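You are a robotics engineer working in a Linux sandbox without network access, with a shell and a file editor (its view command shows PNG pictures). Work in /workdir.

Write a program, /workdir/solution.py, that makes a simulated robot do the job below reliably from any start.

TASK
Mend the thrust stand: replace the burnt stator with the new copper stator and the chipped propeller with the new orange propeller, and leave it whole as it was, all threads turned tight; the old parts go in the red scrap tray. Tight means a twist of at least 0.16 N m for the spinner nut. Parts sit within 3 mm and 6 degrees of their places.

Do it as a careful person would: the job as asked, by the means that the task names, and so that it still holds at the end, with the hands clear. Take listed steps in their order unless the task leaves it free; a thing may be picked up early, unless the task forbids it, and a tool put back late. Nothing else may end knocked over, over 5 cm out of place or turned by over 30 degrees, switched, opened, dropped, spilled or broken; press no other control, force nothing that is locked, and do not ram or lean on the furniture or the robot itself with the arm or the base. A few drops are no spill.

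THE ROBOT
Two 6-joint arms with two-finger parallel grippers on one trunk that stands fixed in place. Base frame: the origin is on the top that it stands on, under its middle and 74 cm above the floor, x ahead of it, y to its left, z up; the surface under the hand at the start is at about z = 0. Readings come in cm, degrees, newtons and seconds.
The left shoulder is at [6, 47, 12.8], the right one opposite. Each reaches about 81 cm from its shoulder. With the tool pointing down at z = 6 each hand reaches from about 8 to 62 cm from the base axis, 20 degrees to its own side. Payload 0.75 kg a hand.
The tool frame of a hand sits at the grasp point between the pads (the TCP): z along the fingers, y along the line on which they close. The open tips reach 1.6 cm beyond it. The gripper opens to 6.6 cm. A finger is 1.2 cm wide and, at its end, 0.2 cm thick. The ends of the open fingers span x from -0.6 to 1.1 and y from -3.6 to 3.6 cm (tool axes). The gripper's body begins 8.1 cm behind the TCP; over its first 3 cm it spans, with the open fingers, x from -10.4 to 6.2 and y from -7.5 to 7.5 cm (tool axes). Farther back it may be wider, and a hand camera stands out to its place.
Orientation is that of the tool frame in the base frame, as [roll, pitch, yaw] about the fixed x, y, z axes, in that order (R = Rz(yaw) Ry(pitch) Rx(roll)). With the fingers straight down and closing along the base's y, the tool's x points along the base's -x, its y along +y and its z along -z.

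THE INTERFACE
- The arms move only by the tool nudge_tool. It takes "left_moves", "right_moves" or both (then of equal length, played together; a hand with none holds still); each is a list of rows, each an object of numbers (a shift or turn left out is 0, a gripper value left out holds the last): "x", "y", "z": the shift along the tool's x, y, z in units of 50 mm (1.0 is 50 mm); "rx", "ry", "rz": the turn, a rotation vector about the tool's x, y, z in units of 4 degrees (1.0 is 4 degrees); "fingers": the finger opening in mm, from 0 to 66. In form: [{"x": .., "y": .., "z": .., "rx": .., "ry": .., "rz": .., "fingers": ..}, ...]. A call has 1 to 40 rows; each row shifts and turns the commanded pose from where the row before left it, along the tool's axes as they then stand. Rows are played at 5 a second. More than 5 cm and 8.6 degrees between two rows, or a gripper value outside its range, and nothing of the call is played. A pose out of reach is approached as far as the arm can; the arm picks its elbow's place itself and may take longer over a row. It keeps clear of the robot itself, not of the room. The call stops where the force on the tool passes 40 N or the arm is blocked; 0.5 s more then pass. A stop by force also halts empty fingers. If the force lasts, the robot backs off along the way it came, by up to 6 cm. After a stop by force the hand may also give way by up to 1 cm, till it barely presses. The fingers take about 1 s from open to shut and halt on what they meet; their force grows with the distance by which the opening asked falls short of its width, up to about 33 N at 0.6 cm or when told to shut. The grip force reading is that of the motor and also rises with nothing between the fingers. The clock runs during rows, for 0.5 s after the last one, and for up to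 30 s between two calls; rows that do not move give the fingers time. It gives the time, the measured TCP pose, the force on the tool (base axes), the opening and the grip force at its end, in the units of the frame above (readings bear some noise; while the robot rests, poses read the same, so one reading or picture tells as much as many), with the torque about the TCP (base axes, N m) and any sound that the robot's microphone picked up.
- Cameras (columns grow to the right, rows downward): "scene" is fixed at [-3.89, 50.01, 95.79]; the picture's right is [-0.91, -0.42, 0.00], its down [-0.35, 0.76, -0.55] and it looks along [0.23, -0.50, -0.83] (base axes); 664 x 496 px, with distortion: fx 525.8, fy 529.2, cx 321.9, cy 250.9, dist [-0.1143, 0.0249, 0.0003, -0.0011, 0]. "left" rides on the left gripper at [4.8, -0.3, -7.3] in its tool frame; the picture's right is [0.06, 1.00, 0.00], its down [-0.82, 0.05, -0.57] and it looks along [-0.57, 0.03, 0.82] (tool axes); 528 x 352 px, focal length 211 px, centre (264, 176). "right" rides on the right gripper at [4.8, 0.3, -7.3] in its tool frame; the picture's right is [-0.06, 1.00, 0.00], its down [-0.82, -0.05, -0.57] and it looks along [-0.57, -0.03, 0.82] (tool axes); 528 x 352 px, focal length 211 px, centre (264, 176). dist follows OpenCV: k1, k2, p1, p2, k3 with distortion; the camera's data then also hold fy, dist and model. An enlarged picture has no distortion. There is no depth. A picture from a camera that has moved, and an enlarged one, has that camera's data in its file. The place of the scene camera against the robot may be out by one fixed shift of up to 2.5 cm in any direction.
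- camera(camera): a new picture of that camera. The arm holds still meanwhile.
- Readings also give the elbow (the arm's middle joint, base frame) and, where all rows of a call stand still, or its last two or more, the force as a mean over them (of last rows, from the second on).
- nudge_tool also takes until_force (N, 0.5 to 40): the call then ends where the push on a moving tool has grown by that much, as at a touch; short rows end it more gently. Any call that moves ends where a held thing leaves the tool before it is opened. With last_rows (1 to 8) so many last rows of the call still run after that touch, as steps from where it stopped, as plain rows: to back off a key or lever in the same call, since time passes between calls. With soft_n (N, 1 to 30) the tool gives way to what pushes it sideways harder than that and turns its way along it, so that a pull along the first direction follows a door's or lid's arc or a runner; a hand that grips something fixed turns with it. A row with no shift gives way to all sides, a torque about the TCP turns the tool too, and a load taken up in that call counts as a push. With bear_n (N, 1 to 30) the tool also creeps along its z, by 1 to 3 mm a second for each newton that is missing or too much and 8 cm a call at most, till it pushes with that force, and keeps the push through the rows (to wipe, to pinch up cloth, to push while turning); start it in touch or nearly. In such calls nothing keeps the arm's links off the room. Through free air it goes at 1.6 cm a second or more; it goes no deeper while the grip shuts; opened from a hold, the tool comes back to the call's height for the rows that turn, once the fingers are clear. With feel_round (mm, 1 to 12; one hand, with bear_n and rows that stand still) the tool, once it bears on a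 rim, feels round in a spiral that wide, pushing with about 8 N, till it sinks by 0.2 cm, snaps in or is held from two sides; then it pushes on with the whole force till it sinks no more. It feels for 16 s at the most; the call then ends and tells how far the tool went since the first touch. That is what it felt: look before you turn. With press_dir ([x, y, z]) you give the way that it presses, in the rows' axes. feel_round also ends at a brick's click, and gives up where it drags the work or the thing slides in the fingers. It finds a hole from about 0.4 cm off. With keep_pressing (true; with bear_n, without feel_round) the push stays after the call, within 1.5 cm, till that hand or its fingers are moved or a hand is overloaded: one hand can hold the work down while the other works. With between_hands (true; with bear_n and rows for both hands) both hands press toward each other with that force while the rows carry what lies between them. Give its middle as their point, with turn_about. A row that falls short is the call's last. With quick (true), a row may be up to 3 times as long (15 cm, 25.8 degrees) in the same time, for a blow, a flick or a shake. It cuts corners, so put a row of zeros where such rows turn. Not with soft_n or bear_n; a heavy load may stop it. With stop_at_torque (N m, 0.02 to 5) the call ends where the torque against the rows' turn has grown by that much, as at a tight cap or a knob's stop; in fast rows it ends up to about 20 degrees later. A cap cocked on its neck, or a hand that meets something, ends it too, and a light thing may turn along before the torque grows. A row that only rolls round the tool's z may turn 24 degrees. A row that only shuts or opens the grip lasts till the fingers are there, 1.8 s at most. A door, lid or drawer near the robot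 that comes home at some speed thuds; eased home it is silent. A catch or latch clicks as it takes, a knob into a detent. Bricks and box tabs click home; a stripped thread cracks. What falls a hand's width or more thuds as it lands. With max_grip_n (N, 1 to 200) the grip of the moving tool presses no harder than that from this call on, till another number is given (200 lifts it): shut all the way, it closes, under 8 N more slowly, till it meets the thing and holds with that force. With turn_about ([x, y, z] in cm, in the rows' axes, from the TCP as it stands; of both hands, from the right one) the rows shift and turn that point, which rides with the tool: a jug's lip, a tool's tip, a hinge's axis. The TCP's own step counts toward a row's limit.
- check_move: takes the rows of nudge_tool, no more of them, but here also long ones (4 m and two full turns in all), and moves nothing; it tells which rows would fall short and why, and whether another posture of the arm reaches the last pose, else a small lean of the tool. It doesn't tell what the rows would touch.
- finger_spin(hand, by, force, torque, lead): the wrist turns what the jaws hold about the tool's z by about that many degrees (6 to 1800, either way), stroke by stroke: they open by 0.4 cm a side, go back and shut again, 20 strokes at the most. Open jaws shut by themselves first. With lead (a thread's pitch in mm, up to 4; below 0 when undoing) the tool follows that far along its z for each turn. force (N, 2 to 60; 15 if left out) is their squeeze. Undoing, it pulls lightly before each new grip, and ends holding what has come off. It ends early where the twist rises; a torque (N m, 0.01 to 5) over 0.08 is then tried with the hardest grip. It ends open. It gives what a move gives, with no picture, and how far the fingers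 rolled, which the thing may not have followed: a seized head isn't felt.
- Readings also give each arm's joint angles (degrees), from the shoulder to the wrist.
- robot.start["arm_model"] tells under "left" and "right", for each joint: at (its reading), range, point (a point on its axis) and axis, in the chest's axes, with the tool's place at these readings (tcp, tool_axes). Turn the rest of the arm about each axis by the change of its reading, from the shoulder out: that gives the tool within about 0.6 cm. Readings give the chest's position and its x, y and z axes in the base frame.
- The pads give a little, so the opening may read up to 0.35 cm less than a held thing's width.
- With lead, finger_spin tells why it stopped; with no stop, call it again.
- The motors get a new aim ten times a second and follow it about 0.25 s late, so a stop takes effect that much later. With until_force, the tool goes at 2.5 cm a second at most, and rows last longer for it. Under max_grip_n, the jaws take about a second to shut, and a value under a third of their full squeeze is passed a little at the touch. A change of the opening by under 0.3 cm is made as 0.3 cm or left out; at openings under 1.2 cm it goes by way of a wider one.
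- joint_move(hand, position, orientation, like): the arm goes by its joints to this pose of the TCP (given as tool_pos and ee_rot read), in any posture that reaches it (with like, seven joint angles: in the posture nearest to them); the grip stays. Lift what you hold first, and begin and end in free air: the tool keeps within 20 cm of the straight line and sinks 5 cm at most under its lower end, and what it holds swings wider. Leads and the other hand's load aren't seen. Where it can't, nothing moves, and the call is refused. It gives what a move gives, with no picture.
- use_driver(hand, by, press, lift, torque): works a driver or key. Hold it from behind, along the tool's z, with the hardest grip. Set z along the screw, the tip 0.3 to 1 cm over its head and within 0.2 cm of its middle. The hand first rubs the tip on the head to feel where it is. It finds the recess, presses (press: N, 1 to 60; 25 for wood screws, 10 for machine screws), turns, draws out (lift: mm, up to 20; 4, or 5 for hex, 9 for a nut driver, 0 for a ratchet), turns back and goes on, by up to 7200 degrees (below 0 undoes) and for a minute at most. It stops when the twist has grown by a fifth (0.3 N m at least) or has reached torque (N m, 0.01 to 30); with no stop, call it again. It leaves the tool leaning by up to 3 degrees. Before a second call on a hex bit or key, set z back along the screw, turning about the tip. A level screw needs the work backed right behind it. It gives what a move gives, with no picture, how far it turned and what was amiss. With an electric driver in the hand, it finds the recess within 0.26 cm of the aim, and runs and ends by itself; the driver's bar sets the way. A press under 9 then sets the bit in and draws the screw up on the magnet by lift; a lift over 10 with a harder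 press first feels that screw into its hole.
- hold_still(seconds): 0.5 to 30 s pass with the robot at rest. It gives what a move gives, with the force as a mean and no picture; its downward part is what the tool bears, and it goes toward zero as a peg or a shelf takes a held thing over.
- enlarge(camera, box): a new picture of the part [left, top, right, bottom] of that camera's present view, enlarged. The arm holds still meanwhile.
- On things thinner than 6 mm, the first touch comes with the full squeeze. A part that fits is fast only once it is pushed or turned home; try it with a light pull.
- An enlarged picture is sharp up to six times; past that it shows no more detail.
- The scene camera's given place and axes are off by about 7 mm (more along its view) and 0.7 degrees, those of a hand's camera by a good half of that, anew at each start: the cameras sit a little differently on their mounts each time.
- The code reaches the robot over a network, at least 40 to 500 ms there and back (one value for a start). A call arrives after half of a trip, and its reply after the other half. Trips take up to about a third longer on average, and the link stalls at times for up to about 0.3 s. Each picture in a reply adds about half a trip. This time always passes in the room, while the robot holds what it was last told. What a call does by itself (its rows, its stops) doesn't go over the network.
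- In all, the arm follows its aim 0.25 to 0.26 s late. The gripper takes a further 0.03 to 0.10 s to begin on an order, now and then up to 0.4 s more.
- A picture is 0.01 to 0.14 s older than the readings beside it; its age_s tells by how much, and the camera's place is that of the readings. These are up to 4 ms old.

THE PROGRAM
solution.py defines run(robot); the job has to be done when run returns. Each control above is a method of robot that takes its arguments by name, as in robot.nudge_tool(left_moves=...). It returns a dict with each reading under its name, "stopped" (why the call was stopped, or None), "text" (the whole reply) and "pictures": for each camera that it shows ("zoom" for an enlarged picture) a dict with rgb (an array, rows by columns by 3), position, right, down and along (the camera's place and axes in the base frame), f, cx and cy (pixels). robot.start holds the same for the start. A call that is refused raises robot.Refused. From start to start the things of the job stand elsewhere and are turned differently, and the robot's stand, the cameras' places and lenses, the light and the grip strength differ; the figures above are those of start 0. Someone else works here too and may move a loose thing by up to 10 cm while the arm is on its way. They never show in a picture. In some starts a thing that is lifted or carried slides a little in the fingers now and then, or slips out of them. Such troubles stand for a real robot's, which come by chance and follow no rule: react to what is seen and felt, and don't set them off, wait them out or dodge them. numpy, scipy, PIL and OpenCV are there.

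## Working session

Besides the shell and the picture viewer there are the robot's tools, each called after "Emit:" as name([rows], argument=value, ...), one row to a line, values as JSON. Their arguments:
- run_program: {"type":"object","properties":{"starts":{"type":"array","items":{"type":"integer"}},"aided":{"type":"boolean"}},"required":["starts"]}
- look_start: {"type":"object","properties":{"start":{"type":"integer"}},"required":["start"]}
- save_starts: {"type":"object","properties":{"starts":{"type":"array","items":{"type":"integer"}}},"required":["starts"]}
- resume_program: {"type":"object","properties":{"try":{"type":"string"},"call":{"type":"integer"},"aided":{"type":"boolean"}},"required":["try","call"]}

Start 0 reads:
time_s: 0.0
left_tool_pos: [27.6, 9.04, 31.62]
left_ee_rot: [179.4, -0.3, 179.9]
left_force: [0.3, -0.6, 1.1]
left_moment: [0.0, 0.0, -0.03]
left_finger_gap: 6.61
left_grip_force: 0.0
left_joint angles: [60.4, 22.6, 0.0, 40.9, 0.0, 117.1, 60.2]
left_elbow: [14.39, 32.21, 38.2]
right_tool_pos: [30.36, -18.33, 31.61]
right_ee_rot: [-179.5, -0.3, 179.9]
right_force: [0.3, -0.1, -1.0]
right_moment: [0.06, -0.02, 0.0]
right_finger_gap: 6.61
right_grip_force: 0.1
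right_joint angles: [49.7, 6.8, 0.0, 64.4, 0.0, 109.5, 49.7]
right_elbow: [12.09, -39.8, 41.9]
chest position: [0.0, 0.0, 12.8]
chest axes: [[1.0, -0.0002, 0.0], [0.0002, 1.0, 0.0], [0.0, 0.0, 1.0]]
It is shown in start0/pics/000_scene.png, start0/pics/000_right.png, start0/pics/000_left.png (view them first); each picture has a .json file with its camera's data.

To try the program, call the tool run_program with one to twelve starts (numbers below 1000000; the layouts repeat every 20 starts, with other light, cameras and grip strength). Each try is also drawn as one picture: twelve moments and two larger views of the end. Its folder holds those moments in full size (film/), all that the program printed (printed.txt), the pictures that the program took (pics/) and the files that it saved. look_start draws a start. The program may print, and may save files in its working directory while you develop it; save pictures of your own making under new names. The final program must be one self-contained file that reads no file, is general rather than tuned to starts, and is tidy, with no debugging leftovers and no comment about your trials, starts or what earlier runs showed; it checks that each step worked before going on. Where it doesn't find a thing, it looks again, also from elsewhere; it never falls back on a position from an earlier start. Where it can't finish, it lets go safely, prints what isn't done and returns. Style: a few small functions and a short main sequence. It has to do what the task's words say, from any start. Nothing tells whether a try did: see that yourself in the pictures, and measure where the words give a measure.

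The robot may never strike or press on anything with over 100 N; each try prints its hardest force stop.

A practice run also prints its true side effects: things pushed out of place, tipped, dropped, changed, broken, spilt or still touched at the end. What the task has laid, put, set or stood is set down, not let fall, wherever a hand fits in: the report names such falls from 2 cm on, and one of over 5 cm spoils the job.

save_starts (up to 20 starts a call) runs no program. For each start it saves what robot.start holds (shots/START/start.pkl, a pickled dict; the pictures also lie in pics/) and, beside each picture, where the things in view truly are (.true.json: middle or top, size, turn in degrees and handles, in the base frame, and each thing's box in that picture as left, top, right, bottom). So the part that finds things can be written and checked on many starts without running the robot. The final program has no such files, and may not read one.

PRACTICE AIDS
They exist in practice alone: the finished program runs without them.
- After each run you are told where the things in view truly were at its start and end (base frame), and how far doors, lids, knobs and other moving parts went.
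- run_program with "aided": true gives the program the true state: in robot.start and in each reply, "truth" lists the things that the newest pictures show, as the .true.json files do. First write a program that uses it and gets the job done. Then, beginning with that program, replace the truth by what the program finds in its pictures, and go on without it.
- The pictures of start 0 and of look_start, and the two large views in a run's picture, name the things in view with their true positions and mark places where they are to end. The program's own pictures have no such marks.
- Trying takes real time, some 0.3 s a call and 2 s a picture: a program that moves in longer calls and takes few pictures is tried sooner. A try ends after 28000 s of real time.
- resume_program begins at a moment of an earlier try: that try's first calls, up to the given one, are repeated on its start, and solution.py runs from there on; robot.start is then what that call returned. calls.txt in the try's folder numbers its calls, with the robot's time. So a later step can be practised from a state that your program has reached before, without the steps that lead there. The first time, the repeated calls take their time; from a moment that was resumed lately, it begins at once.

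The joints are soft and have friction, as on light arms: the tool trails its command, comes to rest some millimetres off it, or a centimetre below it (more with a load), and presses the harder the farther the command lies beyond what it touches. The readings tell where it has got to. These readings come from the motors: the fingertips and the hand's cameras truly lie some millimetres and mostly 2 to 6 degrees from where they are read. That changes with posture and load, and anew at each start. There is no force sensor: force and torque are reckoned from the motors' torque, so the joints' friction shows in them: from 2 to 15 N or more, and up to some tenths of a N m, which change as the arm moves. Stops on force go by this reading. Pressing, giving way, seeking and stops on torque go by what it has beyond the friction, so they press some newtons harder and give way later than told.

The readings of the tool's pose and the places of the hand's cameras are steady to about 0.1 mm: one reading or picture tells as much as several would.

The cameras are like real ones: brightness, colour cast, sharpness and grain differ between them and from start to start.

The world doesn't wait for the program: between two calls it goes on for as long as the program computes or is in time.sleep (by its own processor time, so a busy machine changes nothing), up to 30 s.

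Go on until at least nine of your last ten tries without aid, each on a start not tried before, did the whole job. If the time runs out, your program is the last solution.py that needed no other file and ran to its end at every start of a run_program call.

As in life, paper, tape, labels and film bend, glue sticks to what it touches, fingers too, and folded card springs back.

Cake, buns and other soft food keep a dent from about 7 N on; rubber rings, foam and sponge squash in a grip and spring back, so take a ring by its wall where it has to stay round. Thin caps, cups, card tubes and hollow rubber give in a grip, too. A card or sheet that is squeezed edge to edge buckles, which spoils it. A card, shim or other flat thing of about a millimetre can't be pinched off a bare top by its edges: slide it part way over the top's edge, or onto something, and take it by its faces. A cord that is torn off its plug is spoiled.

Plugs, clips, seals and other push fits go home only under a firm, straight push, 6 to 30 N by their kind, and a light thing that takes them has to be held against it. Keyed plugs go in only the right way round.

```bash
cd /workdir; ls -laR . | head -50; cat start0/pics/*.json; nproc; free -g; python3 -c "import cv2, numpy, scipy; print(cv2.__version__, numpy.__version__, scipy.__version__)"
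```

```text
.:
total 16
drwxr-xr-x  4 agent agent 4096 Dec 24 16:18 .
drwxr-xr-x 22 root  root  4096 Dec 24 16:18 ..
drwxr-xr-x  2 agent agent 4096 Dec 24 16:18 pics
drwxr-xr-x  3 agent agent 4096 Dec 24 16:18 start0

./pics:
total 8
drwxr-xr-x 2 agent agent 4096 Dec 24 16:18 .
drwxr-xr-x 4 agent agent 4096 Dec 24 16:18 ..

./start0:
total 12
drwxr-xr-x 3 agent agent 4096 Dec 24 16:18 .
drwxr-xr-x 4 agent agent 4096 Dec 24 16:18 ..
drwxr-xr-x 2 agent agent 4096 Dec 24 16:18 pics

./start0/pics:
total 1056
drwxr-xr-x 2 agent agent   4096 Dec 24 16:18 .
drwxr-xr-x 3 agent agent   4096 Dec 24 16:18 ..
-rw-r--r-- 1 agent agent    194 Jan  1  1970 000_left.json
-rw-r--r-- 1 agent agent 294034 Jan  1  1970 000_left.png
-rw-r--r-- 1 agent agent    196 Jan  1  1970 000_right.json
-rw-r--r-- 1 agent agent 256285 Jan  1  1970 000_right.png
-rw-r--r-- 1 agent agent    274 Jan  1  1970 000_scene.json
-rw-r--r-- 1 agent agent 506951 Jan  1  1970 000_scene.png
{"position": [22.84, 8.68, 38.95], "right": [-0.0572, 0.9984, 0.0106], "down": [0.8195, 0.0409, 0.5716], "along": [0.5702, 0.0413, -0.8204], "f": 211.2, "cx": 264.0, "cy": 176.0, "age_s": 0.097}{"position": [25.74, -18.0, 38.97], "right": [0.0626, 0.998, -0.0097], "down": [0.8196, -0.0459, 0.5711], "along": [0.5695, -0.0437, -0.8209], "f": 211.2, "cx": 264.0, "cy": 176.0, "age_s": 0.114}{"position": [-3.89, 50.01, 95.79], "right": [-0.9069, -0.4214, 0.0], "down": [-0.3515, 0.7563, -0.5517], "along": [0.2325, -0.5004, -0.834], "f": 525.8, "cx": 321.9, "cy": 250.9, "fy": 529.2, "dist": [-0.1143, 0.0249, 0.0003, -0.0011, 0], "model": "radial", "age_s": 0.095}2
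               total        used        free      shared  buff/cache   available
Mem:               3           0           3           0           0           3
Swap:              0           0           0
4.12.0 2.3.5 1.16.1
```

View /workdir/start0/pics/000_scene.png

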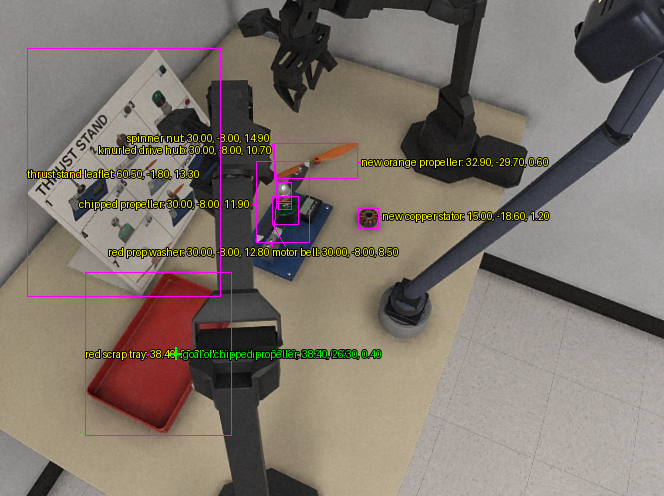

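View /workdir/start0/pics/000_right.png

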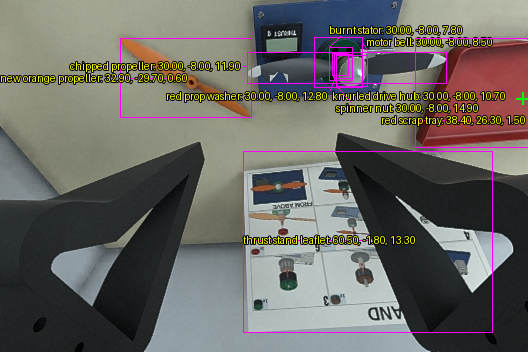

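View /workdir/start0/pics/000_left.png

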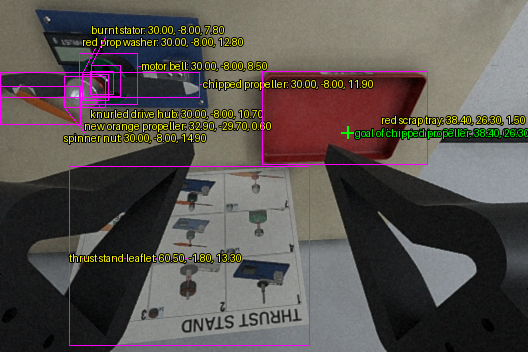

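Emit:
save_starts(starts=[0,1,2,3,4,5,6,7,8,9,10,11,12,13,14,15,16,17,18,19])

```text
shots/0: start.pkl, pics/000_scene.true.json, pics/000_right.true.json, pics/000_left.true.json
shots/1: start.pkl, pics/000_scene.true.json, pics/000_right.true.json, pics/000_left.true.json
shots/2: start.pkl, pics/000_scene.true.json, pics/000_right.true.json, pics/000_left.true.json
shots/3: start.pkl, pics/000_scene.true.json, pics/000_right.true.json, pics/000_left.true.json
shots/4: start.pkl, pics/000_scene.true.json, pics/000_right.true.json, pics/000_left.true.json
shots/5: start.pkl, pics/000_scene.true.json, pics/000_right.true.json, pics/000_left.true.json
shots/6: start.pkl, pics/000_scene.true.json, pics/000_right.true.json, pics/000_left.true.json
shots/7: start.pkl, pics/000_scene.true.json, pics/000_right.true.json, pics/000_left.true.json
shots/8: start.pkl, pics/000_scene.true.json, pics/000_right.true.json, pics/000_left.true.json
shots/9: start.pkl, pics/000_scene.true.json, pics/000_right.true.json, pics/000_left.true.json
shots/10: start.pkl, pics/000_scene.true.json, pics/000_right.true.json, pics/000_left.true.json
shots/11: start.pkl, pics/000_scene.true.json, pics/000_right.true.json, pics/000_left.true.json
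shots/12: start.pkl, pics/000_scene.true.json, pics/000_right.true.json, pics/000_left.true.json
shots/13: start.pkl, pics/000_scene.true.json, pics/000_right.true.json, pics/000_left.true.json
shots/14: start.pkl, pics/000_scene.true.json, pics/000_right.true.json, pics/000_left.true.json
shots/15: start.pkl, pics/000_scene.true.json, pics/000_right.true.json, pics/000_left.true.json
shots/16: start.pkl, pics/000_scene.true.json, pics/000_right.true.json, pics/000_left.true.json
shots/17: start.pkl, pics/000_scene.true.json, pics/000_right.true.json, pics/000_left.true.json
shots/18: start.pkl, pics/000_scene.true.json, pics/000_right.true.json, pics/000_left.true.json
shots/19: start.pkl, pics/000_scene.true.json, pics/000_right.true.json, pics/000_left.true.json
```

```bash
cd /workdir; cat shots/0/pics/000_scene.true.json; echo; cat shots/0/pics/000_right.true.json; echo; python3 -c "
import pickle
s=pickle.load(open('shots/0/start.pkl','rb'))
for k,v in s.items():
    if k=='pictures':
        for c,p in v.items(): print(c,{a:(b if a!='rgb' else b.shape) for a,b in p.items()})
    else: print(k,repr(v))
"
```

```text
{"time_s": 0.0, "things": [{"name": "new copper stator", "centre": [15.0, -18.6, 1.2], "size": [4.2, 4.2, 2.4], "yaw": 33.0, "tilt": 0, "foot_top_z": [0.0, 2.4], "box": [358, 208, 378, 228]}, {"name": "motor bell", "centre": [30.0, -8.0, 8.5], "size": [5.2, 5.2, 3.3], "yaw": -90.0, "tilt": 0, "foot_top_z": [6.8, 10.1], "box": [272, 196, 298, 224]}, {"name": "knurled drive hub", "centre": [30.0, -8.0, 10.7], "size": [2.4, 2.4, 1.2], "yaw": -90.0, "tilt": 0, "foot_top_z": [10.1, 11.3], "box": [278, 201, 291, 209]}, {"name": "new orange propeller", "centre": [32.9, -29.7, 0.6], "size": [22.8, 2.3, 1.1], "yaw": -126.0, "tilt": 0, "foot_top_z": [0.0, 1.1],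 "box": [274, 143, 357, 178]}, {"name": "red prop washer", "centre": [30.0, -8.0, 12.8], "size": [2.8, 2.8, 0.7], "yaw": -90.0, "tilt": 0, "foot_top_z": [12.4, 13.1], "box": [276, 196, 291, 203]}, {"name": "spinner nut", "centre": [30.0, -8.0, 14.9], "size": [2.8, 2.8, 3.4], "yaw": -90.0, "tilt": 0, "foot_top_z": [13.2, 16.6], "box": [276, 182, 291, 201]}, {"name": "burnt stator", "centre": [30.0, -8.0, 7.8], "size": [4.2, 4.2, 2.4], "yaw": -90.0, "tilt": 0, "foot_top_z": [6.6, 9.0]}, {"name": "chipped propeller", "centre": [30.0, -8.0, 11.9], "size": [22.8, 2.3, 1.1], "yaw": -90.0, "tilt": 0, "foot_top_z": [11.3, 12.4], "box": [256, 161, 309, 242]}, {"name": "red scrap tray", "top": [38.4, 26.3, 0.4], "size": [27.2, 16.2], "yaw": -89.0}, {"name": "red scrap tray", "centre": [38.4, 26.3, 1.5], "size": [28.0, 17.0, 3.0], "yaw": -89.0, "tilt": 0, "foot_top_z": [0.0, 3.0], "box": [85, 272, 231, 435]}, {"name": "thrust stand leaflet", "centre": [60.5, -1.8, 13.3], "size": [42.0, 19.3, 26.5], "yaw": -87.0, "tilt": 0, "foot_top_z": [0.0, 26.5], "box": [27, 48, 220, 296]}]}
{"time_s": 0.0, "things": [{"name": "new copper stator", "centre": [15.0, -18.6, 1.2], "size": [4.2, 4.2, 2.4], "yaw": 33.0, "tilt": 0, "foot_top_z": [0.0, 2.4]}, {"name": "motor bell", "centre": [30.0, -8.0, 8.5], "size": [5.2, 5.2, 3.3], "yaw": -90.0, "tilt": 0, "foot_top_z": [6.8, 10.1], "box": [314, 37, 362, 87]}, {"name": "knurled drive hub", "centre": [30.0, -8.0, 10.7], "size": [2.4, 2.4, 1.2], "yaw": -90.0, "tilt": 0, "foot_top_z": [10.1, 11.3], "box": [332, 53, 348, 75]}, {"name": "new orange propeller", "centre": [32.9, -29.7, 0.6], "size": [22.8, 2.3, 1.1], "yaw": -126.0, "tilt": 0, "foot_top_z": [0.0, 1.1], "box": [120, 38, 251, 117]}, {"name": "red prop washer", "centre": [30.0, -8.0, 12.8], "size":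 [2.8, 2.8, 0.7], "yaw": -90.0, "tilt": 0, "foot_top_z": [12.4, 13.1], "box": [334, 54, 352, 78]}, {"name": "spinner nut", "centre": [30.0, -8.0, 14.9], "size": [2.8, 2.8, 3.4], "yaw": -90.0, "tilt": 0, "foot_top_z": [13.2, 16.6], "box": [336, 55, 367, 86]}, {"name": "burnt stator", "centre": [30.0, -8.0, 7.8], "size": [4.2, 4.2, 2.4], "yaw": -90.0, "tilt": 0, "foot_top_z": [6.6, 9.0], "box": [329, 47, 352, 80]}, {"name": "chipped propeller", "centre": [30.0, -8.0, 11.9], "size": [22.8, 2.3, 1.1], "yaw": -90.0, "tilt": 0, "foot_top_z": [11.3, 12.4], "box": [247, 52, 446, 83]}, {"name": "red scrap tray", "top": [38.4, 26.3, 0.4], "size": [27.2, 16.2], "yaw": -89.0}, {"name": "red scrap tray", "centre": [38.4, 26.3, 1.5], "size": [28.0, 17.0, 3.0], "yaw": -89.0, "tilt": 0, "foot_top_z": [0.0, 3.0], "box": [415, 38, 528, 147]}, {"name": "thrust stand leaflet", "centre": [60.5, -1.8, 13.3], "size": [42.0, 19.3, 26.5], "yaw": -87.0, "tilt": 0, "foot_top_z": [0.0, 26.5], "box": [243, 151, 492, 332]}]}
stopped None
text 'time_s: 0.0\nleft_tool_pos: [27.6, 9.04, 31.62]\nleft_ee_rot: [179.4, -0.3, 179.9]\nleft_force: [0.3, -0.6, 1.1]\nleft_moment: [0.0, 0.0, -0.03]\nleft_finger_gap: 6.61\nleft_grip_force: 0.0\nleft_joint angles: [60.4, 22.6, 0.0, 40.9, 0.0, 117.1, 60.2]\nleft_elbow: [14.39, 32.21, 38.2]\nright_tool_pos: [30.36, -18.33, 31.61]\nright_ee_rot: [-179.5, -0.3, 179.9]\nright_force: [0.3, -0.1, -1.0]\nright_moment: [0.06, -0.02, 0.0]\nright_finger_gap: 6.61\nright_grip_force: 0.1\nright_joint angles: [49.7, 6.8, 0.0, 64.4, 0.0, 109.5, 49.7]\nright_elbow: [12.09, -39.8, 41.9]\nchest position: [0.0, 0.0, 12.8]\nchest axes: [[1.0, -0.0002, 0.0], [0.0002, 1.0, 0.0], [0.0, 0.0, 1.0]]'
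time_s 0.0
left_tool_pos [27.6, 9.04, 31.62]
left_ee_rot [179.4, -0.3, 179.9]
left_force [0.3, -0.6, 1.1]
left_moment [0.0, 0.0, -0.03]
left_finger_gap 6.61
left_grip_force 0.0
left_joint angles [60.4, 22.6, 0.0, 40.9, 0.0, 117.1, 60.2]
left_elbow [14.39, 32.21, 38.2]
right_tool_pos [30.36, -18.33, 31.61]
right_ee_rot [-179.5, -0.3, 179.9]
right_force [0.3, -0.1, -1.0]
right_moment [0.06, -0.02, 0.0]
right_finger_gap 6.61
right_grip_force 0.1
right_joint angles [49.7, 6.8, 0.0, 64.4, 0.0, 109.5, 49.7]
right_elbow [12.09, -39.8, 41.9]
chest position [0.0, 0.0, 12.8]
chest axes [[1.0, -0.0002, 0.0], [0.0002, 1.0, 0.0], [0.0, 0.0, 1.0]]
scene {'position': array([-3.89, 50.01, 95.79]), 'right': array([-0.9069, -0.4214,  0.    ]), 'down': array([-0.3515,  0.7563, -0.5517]), 'along': array([ 0.2325, -0.5004, -0.834 ]), 'f': 525.8, 'cx': 321.9, 'cy': 250.9, 'fy': 529.2, 'dist': array([-0.1143,  0.0249,  0.0003, -0.0011,  0.    ]), 'model': 'radial', 'age_s': 0.095, 'rgb': (496, 664, 3)}
right {'position': array([ 25.74, -18.  ,  38.97]), 'right': array([ 0.0626,  0.998 , -0.0097]), 'down': array([ 0.8196, -0.0459,  0.5711]), 'along': array([ 0.5695, -0.0437, -0.8209]), 'f': 211.2, 'cx': 264.0, 'cy': 176.0, 'age_s': 0.114, 'rgb': (352, 528, 3)}
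left {'position': array([22.84,  8.68, 38.95]), 'right': array([-0.0572,  0.9984,  0.0106]), 'down': array([0.8195, 0.0409, 0.5716]), 'along': array([ 0.5702,  0.0413, -0.8204]), 'f': 211.2, 'cx': 264.0, 'cy': 176.0, 'age_s': 0.097, 'rgb': (352, 528, 3)}
arm_model {'left': {'at': [60.37, 22.64, 0.0, 40.91, 0.01, 117.14, 60.25], 'range': [[-175.0, 175.0], [-104.0, 70.0], [0.0, 0.0], [2.0, 178.0], [-175.0, 175.0], [-105.0, 126.0], [-175.0, 175.0]], 'point': [[6.0, 47.0, -4.8], [6.0, 47.0, 0.0], [6.0, 47.0, 0.0], [14.42, 32.19, 25.4], [23.28, 16.62, 34.31], [27.7, 8.84, 38.76], [27.64, 8.95, 28.29]], 'axis': [[0.0, 0.0, -1.0], [0.8693, 0.4944, 0.0], [0.0, 0.0, 0.0], [0.8693, 0.4944, 0.0], [-0.4426, 0.7783, -0.4454], [0.8693, 0.4943, -0.0002], [0.0062, -0.0104, 0.9999]], 'slides': [False, False, False, False, False, False, False], 'tcp': [27.59, 9.05, 18.79], 'tool_axes': [[-1.0, 0.0015, 0.0054], [0.0015, 0.9999, 0.0104], [-0.0054, 0.0104, -0.9999]]}, 'right': {'at': [49.7, 6.78, 0.0, 64.4, -0.04, 109.48, 49.73], 'range': [[-175.0, 175.0], [-104.0, 70.0], [0.0, 0.0], [2.0, 178.0], [-175.0, 175.0], [-105.0, 126.0], [-175.0, 175.0]], 'point': [[6.0, -47.0, -4.8], [6.0, -47.0, 0.0], [6.0, -47.0, 0.0], [12.12, -39.79, 29.09], [24.36, -25.35, 35.54], [30.48, -18.13, 38.77], [30.41, -18.23, 28.3]], 'axis': [[0.0, 0.0, 1.0], [-0.7627, 0.6468, 0.0], [0.0, 0.0, 0.0], [-0.7627, 0.6468, 0.0], [0.6122, 0.7219, 0.3227], [-0.7625, 0.6469, -0.0007], [-0.0069, -0.0092, -0.9999]], 'slides': [False, False, False, False, False, False, False], 'tcp': [30.35, -18.31, 18.8], 'tool_axes': [[-1.0, 0.0015, 0.0061], [0.0015, 1.0, -0.0092], [-0.0061, -0.0092, -0.9999]]}}
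```

```bash
cd /workdir; python3 -c "
import json,glob
for i in range(20):
    d={}
    for c in ['scene','right','left']:
        t=json.load(open(f'shots/{i}/pics/000_{c}.true.json'))
        L=t if isinstance(t,list) else t.get('things',t)
        for o in L: d[o['name']]=o
    print(i)
    for k,o in d.items(): print('   ',{a:b for a,b in o.items() if a!='box'})
" | head -120
python3 -c "
from PIL import Image
for c,(w,h) in dict(scene=(664,496)).items():
    M=Image.new('RGB',(w*3,h*3))
    for i in range(9):
        M.paste(Image.open(f'shots/{i}/pics/000_{c}.png'),((i%3)*w,(i//3)*h))
    M.save(f'/tmp/m_{c}.png')
"
```

```text
0
    {'name': 'new copper stator', 'centre': [15.0, -18.6, 1.2], 'size': [4.2, 4.2, 2.4], 'yaw': 33.0, 'tilt': 0, 'foot_top_z': [0.0, 2.4]}
    {'name': 'motor bell', 'centre': [30.0, -8.0, 8.5], 'size': [5.2, 5.2, 3.3], 'yaw': -90.0, 'tilt': 0, 'foot_top_z': [6.8, 10.1]}
    {'name': 'knurled drive hub', 'centre': [30.0, -8.0, 10.7], 'size': [2.4, 2.4, 1.2], 'yaw': -90.0, 'tilt': 0, 'foot_top_z': [10.1, 11.3]}
    {'name': 'new orange propeller', 'centre': [32.9, -29.7, 0.6], 'size': [22.8, 2.3, 1.1], 'yaw': -126.0, 'tilt': 0, 'foot_top_z': [0.0, 1.1]}
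    {'name': 'red prop washer', 'centre': [30.0, -8.0, 12.8], 'size': [2.8, 2.8, 0.7], 'yaw': -90.0, 'tilt': 0, 'foot_top_z': [12.4, 13.1]}
    {'name': 'spinner nut', 'centre': [30.0, -8.0, 14.9], 'size': [2.8, 2.8, 3.4], 'yaw': -90.0, 'tilt': 0, 'foot_top_z': [13.2, 16.6]}
    {'name': 'burnt stator', 'centre': [30.0, -8.0, 7.8], 'size': [4.2, 4.2, 2.4], 'yaw': -90.0, 'tilt': 0, 'foot_top_z': [6.6, 9.0]}
    {'name': 'chipped propeller', 'centre': [30.0, -8.0, 11.9], 'size': [22.8, 2.3, 1.1], 'yaw': -90.0, 'tilt': 0, 'foot_top_z': [11.3, 12.4]}
    {'name': 'red scrap tray', 'centre': [38.4, 26.3, 1.5], 'size': [28.0, 17.0, 3.0], 'yaw': -89.0, 'tilt': 0, 'foot_top_z': [0.0, 3.0]}
    {'name': 'thrust stand leaflet', 'centre': [60.5, -1.8, 13.3], 'size': [42.0, 19.3, 26.5], 'yaw': -87.0, 'tilt': 0, 'foot_top_z': [0.0, 26.5]}
1
    {'name': 'new copper stator', 'centre': [41.4, -34.5, 1.2], 'size': [4.2, 4.2, 2.4], 'yaw': -23.0, 'tilt': 0, 'foot_top_z': [0.0, 2.4]}
    {'name': 'motor bell', 'centre': [35.0, -3.0, 8.5], 'size': [5.2, 5.2, 3.3], 'yaw': -90.0, 'tilt': 0, 'foot_top_z': [6.8, 10.1]}
    {'name': 'knurled drive hub', 'centre': [35.0, -3.0, 10.7], 'size': [2.4, 2.4, 1.2], 'yaw': -90.0, 'tilt': 0, 'foot_top_z': [10.1, 11.3]}
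    {'name': 'new orange propeller', 'centre': [16.7, -20.3, 0.6], 'size': [22.8, 2.3, 1.1], 'yaw': -155.0, 'tilt': 0, 'foot_top_z': [0.0, 1.1]}
    {'name': 'red prop washer', 'centre': [35.0, -3.0, 12.8], 'size': [2.8, 2.8, 0.7], 'yaw': -90.0, 'tilt': 0, 'foot_top_z': [12.4, 13.1]}
    {'name': 'spinner nut', 'centre': [35.0, -3.0, 14.9], 'size': [2.8, 2.8, 3.4], 'yaw': -90.0, 'tilt': 0, 'foot_top_z': [13.2, 16.6]}
    {'name': 'burnt stator', 'centre': [35.0, -3.0, 7.8], 'size': [4.2, 4.2, 2.4], 'yaw': -90.0, 'tilt': 0, 'foot_top_z': [6.6, 9.0]}
    {'name': 'chipped propeller', 'centre': [35.0, -3.0, 11.9], 'size': [22.8, 2.3, 1.1], 'yaw': -90.0, 'tilt': 0, 'foot_top_z': [11.3, 12.4]}
    {'name': 'red scrap tray', 'centre': [30.3, 27.8, 1.5], 'size': [28.0, 17.0, 3.0], 'yaw': -89.0, 'tilt': 0, 'foot_top_z': [0.0, 3.0]}
    {'name': 'thrust stand leaflet', 'centre': [67.7, -14.5, 13.3], 'size': [42.0, 19.3, 26.5], 'yaw': -85.0, 'tilt': 0, 'foot_top_z': [0.0, 26.5]}
2
    {'name': 'new copper stator', 'centre': [24.6, -16.4, 1.2], 'size': [4.2, 4.2, 2.4], 'yaw': -163.0, 'tilt': 0, 'foot_top_z': [0.0, 2.4]}
    {'name': 'motor bell', 'centre': [25.0, 2.0, 8.5], 'size': [5.2, 5.2, 3.3], 'yaw': -90.0, 'tilt': 0, 'foot_top_z': [6.8, 10.1]}
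    {'name': 'knurled drive hub', 'centre': [25.0, 2.0, 10.7], 'size': [2.4, 2.4, 1.2], 'yaw': -90.0, 'tilt': 0, 'foot_top_z': [10.1, 11.3]}
    {'name': 'new orange propeller', 'centre': [27.2, -30.2, 0.6], 'size': [22.8, 2.3, 1.1], 'yaw': 174.0, 'tilt': 0, 'foot_top_z': [0.0, 1.1]}
    {'name': 'red prop washer', 'centre': [25.0, 2.0, 12.8], 'size': [2.8, 2.8, 0.7], 'yaw': -90.0, 'tilt': 0, 'foot_top_z': [12.4, 13.1]}
    {'name': 'spinner nut', 'centre': [25.0, 2.0, 14.9], 'size': [2.8, 2.8, 3.4], 'yaw': -90.0, 'tilt': 0, 'foot_top_z': [13.2, 16.6]}
    {'name': 'burnt stator', 'centre': [25.0, 2.0, 7.8], 'size': [4.2, 4.2, 2.4], 'yaw': -90.0, 'tilt': 0, 'foot_top_z': [6.6, 9.0]}
    {'name': 'chipped propeller', 'centre': [25.0, 2.0, 11.9], 'size': [22.8, 2.3, 1.1], 'yaw': -90.0, 'tilt': 0, 'foot_top_z': [11.3, 12.4]}
    {'name': 'red scrap tray', 'centre': [30.5, 29.5, 1.5], 'size': [28.0, 17.0, 3.0], 'yaw': -91.0, 'tilt': 0, 'foot_top_z': [0.0, 3.0]}
    {'name': 'thrust stand leaflet', 'centre': [54.7, -8.5, 13.3], 'size': [42.0, 19.3, 26.5], 'yaw': -88.0, 'tilt': 0, 'foot_top_z': [0.0, 26.5]}
3
    {'name': 'new copper stator', 'centre': [25.1, -29.7, 1.2], 'size': [4.2, 4.2, 2.4], 'yaw': 38.0, 'tilt': 0, 'foot_top_z': [0.0, 2.4]}
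    {'name': 'motor bell', 'centre': [30.0, 2.0, 8.5], 'size': [5.2, 5.2, 3.3], 'yaw': -90.0, 'tilt': 0, 'foot_top_z': [6.8, 10.1]}
    {'name': 'knurled drive hub', 'centre': [30.0, 2.0, 10.7], 'size': [2.4, 2.4, 1.2], 'yaw': -90.0, 'tilt': 0, 'foot_top_z': [10.1, 11.3]}
    {'name': 'new orange propeller', 'centre': [31.2, -11.7, 0.6], 'size': [22.8, 2.3, 1.1], 'yaw': -170.0, 'tilt': 0, 'foot_top_z': [0.0, 1.1]}
    {'name': 'red prop washer', 'centre': [30.0, 2.0, 12.8], 'size': [2.8, 2.8, 0.7], 'yaw': -90.0, 'tilt': 0, 'foot_top_z': [12.4, 13.1]}
    {'name': 'spinner nut', 'centre': [30.0, 2.0, 14.9], 'size': [2.8, 2.8, 3.4], 'yaw': -90.0, 'tilt': 0, 'foot_top_z': [13.2, 16.6]}
    {'name': 'burnt stator', 'centre': [30.0, 2.0, 7.8], 'size': [4.2, 4.2, 2.4], 'yaw': -90.0, 'tilt': 0, 'foot_top_z': [6.6, 9.0]}
    {'name': 'chipped propeller', 'centre': [30.0, 2.0, 11.9], 'size': [22.8, 2.3, 1.1], 'yaw': -90.0, 'tilt': 0, 'foot_top_z': [11.3, 12.4]}
    {'name': 'red scrap tray', 'centre': [45.2, 29.6, 1.5], 'size': [28.0, 17.0, 3.0], 'yaw': -110.0, 'tilt': 0, 'foot_top_z': [0.0, 3.0]}
    {'name': 'thrust stand leaflet', 'centre': [58.0, -13.1, 13.3], 'size': [42.0, 19.3, 26.5], 'yaw': -84.0, 'tilt': 0, 'foot_top_z': [0.0, 26.5]}
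4
    {'name': 'new copper stator', 'centre': [22.1, -26.0, 1.2], 'size': [4.2, 4.2, 2.4], 'yaw': 6.0, 'tilt': 0, 'foot_top_z': [0.0, 2.4]}
    {'name': 'motor bell', 'centre': [10.0, -8.0, 8.5], 'size': [5.2, 5.2, 3.3], 'yaw': -90.0, 'tilt': 0, 'foot_top_z': [6.8, 10.1]}
    {'name': 'knurled drive hub', 'centre': [10.0, -8.0, 10.7], 'size': [2.4, 2.4, 1.2], 'yaw': -90.0, 'tilt': 0, 'foot_top_z': [10.1, 11.3]}
    {'name': 'new orange propeller', 'centre': [-7.6, -16.7, 0.6], 'size': [22.8, 2.3, 1.1], 'yaw': 159.0, 'tilt': 0, 'foot_top_z': [0.0, 1.1]}
    {'name': 'red prop washer', 'centre': [10.0, -8.0, 12.8], 'size': [2.8, 2.8, 0.7], 'yaw': -90.0, 'tilt': 0, 'foot_top_z': [12.4, 13.1]}
    {'name': 'spinner nut', 'centre': [10.0, -8.0, 14.9], 'size': [2.8, 2.8, 3.4], 'yaw': -90.0, 'tilt': 0, 'foot_top_z': [13.2, 16.6]}
    {'name': 'chipped propeller', 'centre': [10.0, -8.0, 11.9], 'size': [22.8, 2.3, 1.1], 'yaw': -90.0, 'tilt': 0, 'foot_top_z': [11.3, 12.4]}
    {'name': 'red scrap tray', 'centre': [17.4, 22.1, 1.5], 'size': [28.0, 17.0, 3.0], 'yaw': -79.0, 'tilt': 0, 'foot_top_z': [0.0, 3.0]}
    {'name': 'thrust stand leaflet', 'centre': [40.9, -7.1, 13.3], 'size': [42.0, 19.3, 26.5], 'yaw': -91.0, 'tilt': 0, 'foot_top_z': [0.0, 26.5]}
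5
    {'name': 'new copper stator', 'centre': [16.3, -36.5, 1.2], 'size': [4.2, 4.2, 2.4], 'yaw': -48.0, 'tilt': 0, 'foot_top_z': [0.0, 2.4]}
    {'name': 'motor bell', 'centre': [30.0, -8.0, 8.5], 'size': [5.2, 5.2, 3.3], 'yaw': -90.0, 'tilt': 0, 'foot_top_z': [6.8, 10.1]}
    {'name': 'knurled drive hub', 'centre': [30.0, -8.0, 10.7], 'size': [2.4, 2.4, 1.2], 'yaw': -90.0, 'tilt': 0, 'foot_top_z': [10.1, 11.3]}
    {'name': 'new orange propeller', 'centre': [29.2, -25.9, 0.6], 'size': [22.8, 2.3, 1.1], 'yaw': 162.0, 'tilt': 0, 'foot_top_z': [0.0, 1.1]}
    {'name': 'red prop washer', 'centre': [30.0, -8.0, 12.8], 'size': [2.8, 2.8, 0.7], 'yaw': -90.0, 'tilt': 0, 'foot_top_z': [12.4, 13.1]}
    {'name': 'spinner nut', 'centre': [30.0, -8.0, 14.9], 'size': [2.8, 2.8, 3.4], 'yaw': -90.0, 'tilt': 0, 'foot_top_z': [13.2, 16.6]}
    {'name': 'burnt stator', 'centre': [30.0, -8.0, 7.8], 'size': [4.2, 4.2, 2.4], 'yaw': -90.0, 'tilt': 0, 'foot_top_z': [6.6, 9.0]}
    {'name': 'chipped propeller', 'centre': [30.0, -8.0, 11.9], 'size': [22.8, 2.3, 1.1], 'yaw': -90.0, 'tilt': 0, 'foot_top_z': [11.3, 12.4]}
    {'name': 'red scrap tray', 'centre': [36.0, 22.4, 1.5], 'size': [28.0, 17.0, 3.0], 'yaw': -90.0, 'tilt': 0, 'foot_top_z': [0.0, 3.0]}
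    {'name': 'thrust stand leaflet', 'centre': [58.0, -9.7, 13.3], 'size': [42.0, 19.3, 26.5], 'yaw': -96.0, 'tilt': 0, 'foot_top_z': [0.0, 26.5]}
6
    {'name': 'new copper stator', 'centre': [48.3, -30.6, 1.2], 'size': [4.2, 4.2, 2.4], 'yaw': 60.0, 'tilt': 0, 'foot_top_z': [0.0, 2.4]}
    {'name': 'motor bell', 'centre': [30.0, 2.0, 8.5], 'size': [5.2, 5.2, 3.3], 'yaw': -90.0, 'tilt': 0, 'foot_top_z': [6.8, 10.1]}
    {'name': 'knurled drive hub', 'centre': [30.0, 2.0, 10.7], 'size': [2.4, 2.4, 1.2], 'yaw': -90.0, 'tilt': 0, 'foot_top_z': [10.1, 11.3]}
    {'name': 'new orange propeller', 'centre': [41.8, -8.7, 0.6], 'size': [22.8, 2.3, 1.1], 'yaw': 69.0, 'tilt': 0, 'foot_top_z': [0.0, 1.1]}
    {'name': 'red prop washer', 'centre': [30.0, 2.0, 12.8], 'size': [2.8, 2.8, 0.7], 'yaw': -90.0, 'tilt': 0, 'foot_top_z': [12.4, 13.1]}
    {'name': 'spinner nut', 'centre': [30.0, 2.0, 14.9], 'size': [2.8, 2.8, 3.4], 'yaw': -90.0, 'tilt': 0, 'foot_top_z': [13.2, 16.6]}
    {'name': 'burnt stator', 'centre': [30.0, 2.0, 7.8], 'size': [4.2, 4.2, 2.4], 'yaw': -90.0, 'tilt': 0, 'foot_top_z': [6.6, 9.0]}
    {'name': 'chipped propeller', 'centre': [30.0, 2.0, 11.9], 'size': [22.8, 2.3, 1.1], 'yaw': -90.0, 'tilt': 0, 'foot_top_z': [11.3, 12.4]}
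    {'name': 'red scrap tray', 'centre': [31.5, 33.8, 1.5], 'size': [28.0, 17.0, 3.0], 'yaw': -110.0, 'tilt': 0, 'foot_top_z': [0.0, 3.0]}
    {'name': 'thrust stand leaflet', 'centre': [62.6, -2.8, 13.3], 'size': [42.0, 19.3, 26.5], 'yaw': -91.0, 'tilt': 0, 'foot_top_z': [0.0, 26.5]}
7
    {'name': 'new copper stator', 'centre': [14.3, -24.5, 1.2], 'size': [4.2, 4.2, 2.4], 'yaw': 68.0, 'tilt': 0, 'foot_top_z': [0.0, 2.4]}
    {'name': 'motor bell', 'centre': [35.0, -8.0, 8.5], 'size': [5.2, 5.2, 3.3], 'yaw': -90.0, 'tilt': 0, 'foot_top_z': [6.8, 10.1]}
    {'name': 'knurled drive hub', 'centre': [35.0, -8.0, 10.7], 'size': [2.4, 2.4, 1.2], 'yaw': -90.0, 'tilt': 0, 'foot_top_z': [10.1, 11.3]}
    {'name': 'new orange propeller', 'centre': [44.9, -20.8, 0.6], 'size': [22.8, 2.3, 1.1], 'yaw': 80.0, 'tilt': 0, 'foot_top_z': [0.0, 1.1]}
    {'name': 'red prop washer', 'centre': [35.0, -8.0, 12.8], 'size': [2.8, 2.8, 0.7], 'yaw': -90.0, 'tilt': 0, 'foot_top_z': [12.4, 13.1]}
    {'name': 'spinner nut', 'centre': [35.0, -8.0, 14.9], 'size': [2.8, 2.8, 3.4], 'yaw': -90.0, 'tilt': 0, 'foot_top_z': [13.2, 16.6]}
    {'name': 'burnt stator', 'centre': [35.0, -8.0, 7.8], 'size': [4.2, 4.2, 2.4], 'yaw': -90.0, 'tilt': 0, 'foot_top_z': [6.6, 9.0]}
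    {'name': 'chipped propeller', 'centre': [35.0, -8.0, 11.9], 'size': [22.8, 2.3, 1.1], 'yaw': -90.0, 'tilt': 0, 'foot_top_z': [11.3, 12.4]}
    {'name': 'red scrap tray', 'centre': [35.3, 26.2, 1.5], 'size': [28.0, 17.0, 3.0], 'yaw': -89.0, 'tilt': 0, 'foot_top_z': [0.0, 3.0]}
8
    {'name': 'new copper stator', 'centre': [45.2, -15.8, 1.2], 'size': [4.2, 4.2, 2.4], 'yaw': 98.0, 'tilt': 0, 'foot_top_z': [0.0, 2.4]}
    {'name': 'motor bell', 'centre': [35.0, -3.0, 8.5], 'size': [5.2, 5.2, 3.3], 'yaw': -90.0, 'tilt': 0, 'foot_top_z': [6.8, 10.1]}
    {'name': 'knurled drive hub', 'centre': [35.0, -3.0, 10.7], 'size': [2.4, 2.4, 1.2], 'yaw': -90.0, 'tilt': 0, 'foot_top_z': [10.1, 11.3]}
    {'name': 'new orange propeller', 'centre': [24.5, -28.1, 0.6], 'size': [22.8, 2.3, 1.1], 'yaw': 124.0, 'tilt': 0, 'foot_top_z': [0.0, 1.1]}
    {'name': 'red prop washer', 'centre': [35.0, -3.0, 12.8], 'size': [2.8, 2.8, 0.7], 'yaw': -90.0, 'tilt': 0, 'foot_top_z': [12.4, 13.1]}
    {'name': 'spinner nut', 'centre': [35.0, -3.0, 14.9], 'size': [2.8, 2.8, 3.4], 'yaw': -90.0, 'tilt': 0, 'foot_top_z': [13.2, 16.6]}
    {'name': 'burnt stator', 'centre': [35.0, -3.0, 7.8], 'size': [4.2, 4.2, 2.4], 'yaw': -90.0, 'tilt': 0, 'foot_top_z': [6.6, 9.0]}
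    {'name': 'chipped propeller', 'centre': [35.0, -3.0, 11.9], 'size': [22.8, 2.3, 1.1], 'yaw': -90.0, 'tilt': 0, 'foot_top_z': [11.3, 12.4]}
    {'name': 'red scrap tray', 'centre': [27.5, 25.0, 1.5], 'size': [28.0, 17.0, 3.0], 'yaw': -70.0, 'tilt': 0, 'foot_top_z': [0.0, 3.0]}
    {'name': 'thrust stand leaflet', 'centre': [65.0, -4.5, 13.3], 'size': [42.0, 19.3, 26.5], 'yaw': -84.0, 'tilt': 0, 'foot_top_z': [0.0, 26.5]}
9
    {'name': 'new copper stator', 'centre': [29.5, -27.5, 1.2], 'size': [4.2, 4.2, 2.4], 'yaw': -164.0, 'tilt': 0, 'foot_top_z': [0.0, 2.4]}
    {'name': 'motor bell', 'centre': [30.0, -8.0, 8.5], 'size': [5.2, 5.2, 3.3], 'yaw': -90.0, 'tilt': 0, 'foot_top_z': [6.8, 10.1]}
    {'name': 'knurled drive hub', 'centre': [30.0, -8.0, 10.7], 'size': [2.4, 2.4, 1.2], 'yaw': -90.0, 'tilt': 0, 'foot_top_z': [10.1, 11.3]}
    {'name': 'new orange propeller', 'centre': [40.7, -47.4, 0.6], 'size': [22.8, 2.3, 1.1], 'yaw': -25.0, 'tilt': 0, 'foot_top_z': [0.0, 1.1]}
    {'name': 'red prop washer', 'centre': [30.0, -8.0, 12.8], 'size': [2.8, 2.8, 0.7], 'yaw': -90.0, 'tilt': 0, 'foot_top_z': [12.4, 13.1]}
    {'name': 'spinner nut', 'centre': [30.0, -8.0, 14.9], 'size': [2.8, 2.8, 3.4], 'yaw': -90.0, 'tilt': 0, 'foot_top_z': [13.2, 16.6]}
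    {'name': 'burnt stator', 'centre': [30.0, -8.0, 7.8], 'size': [4.2, 4.2, 2.4], 'yaw': -90.0, 'tilt': 0, 'foot_top_z': [6.6, 9.0]}
    {'name': 'chipped propeller', 'centre': [30.0, -8.0, 11.9], 'size': [22.8, 2.3, 1.1], 'yaw': -90.0, 'tilt': 0, 'foot_top_z': [11.3, 12.4]}
    {'name': 'red scrap tray', 'centre': [33.7, 27.4, 1.5], 'size': [28.0, 17.0, 3.0], 'yaw': -85.0, 'tilt': 0, 'foot_top_z': [0.0, 3.0]}
    {'name': 'thrust stand leaflet', 'centre': [51.4, -16.7, 13.3], 'size': [42.0, 19.3, 26.5], 'yaw': -102.0, 'tilt': 0, 'foot_top_z': [0.0, 26.5]}
10
    {'name': 'new copper stator', 'centre': [15.7, -11.7, 1.2], 'size': [4.2, 4.2, 2.4], 'yaw': -22.0, 'tilt': 0, 'foot_top_z': [0.0, 2.4]}
    {'name': 'motor bell', 'centre': [30.0, -8.0, 8.5], 'size': [5.2, 5.2, 3.3], 'yaw': -90.0, 'tilt': 0, 'foot_top_z': [6.8, 10.1]}
    {'name': 'knurled drive hub', 'centre': [30.0, -8.0, 10.7], 'size': [2.4, 2.4, 1.2], 'yaw': -90.0, 'tilt': 0, 'foot_top_z': [10.1, 11.3]}
    {'name': 'new orange propeller', 'centre': [40.4, -37.2, 0.6], 'size': [22.8, 2.3, 1.1], 'yaw': 168.0, 'tilt': 0, 'foot_top_z': [0.0, 1.1]}
    {'name': 'red prop washer', 'centre': [30.0, -8.0, 12.8], 'size': [2.8, 2.8, 0.7], 'yaw': -90.0, 'tilt': 0, 'foot_top_z': [12.4, 13.1]}
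    {'name': 'spinner nut', 'centre': [30.0, -8.0, 14.9], 'size': [2.8, 2.8, 3.4], 'yaw': -90.0, 'tilt': 0, 'foot_top_z': [13.2, 16.6]}
    {'name': 'burnt stator', 'centre': [30.0, -8.0, 7.8], 'size': [4.2, 4.2, 2.4], 'yaw': -90.0, 'tilt': 0, 'foot_top_z': [6.6, 9.0]}
    {'name': 'chipped propeller', 'centre': [30.0, -8.0, 11.9], 'size': [22.8, 2.3, 1.1], 'yaw': -90.0, 'tilt': 0, 'foot_top_z': [11.3, 12.4]}
    {'name': 'red scrap tray', 'centre': [26.4, 26.2, 1.5], 'size': [28.0, 17.0, 3.0], 'yaw': -91.0, 'tilt': 0, 'foot_top_z': [0.0, 3.0]}
    {'name': 'thrust stand leaflet', 'centre': [63.4, -3.7, 13.3], 'size': [42.0, 19.3, 26.5], 'yaw': -89.0, 'tilt': 0, 'foot_top_z': [0.0, 26.5]}
11Traceback (most recent call last):
  File "<string>", line 10, in <module>
    for k,o in d.items(): print('   ',{a:b for a,b in o.items() if a!='box'})
                          ~~~~~^^^^^^^^^^^^^^^^^^^^^^^^^^^^^^^^^^^^^^^^^^^^^^
BrokenPipeError: [Errno 32] Broken pipe
```

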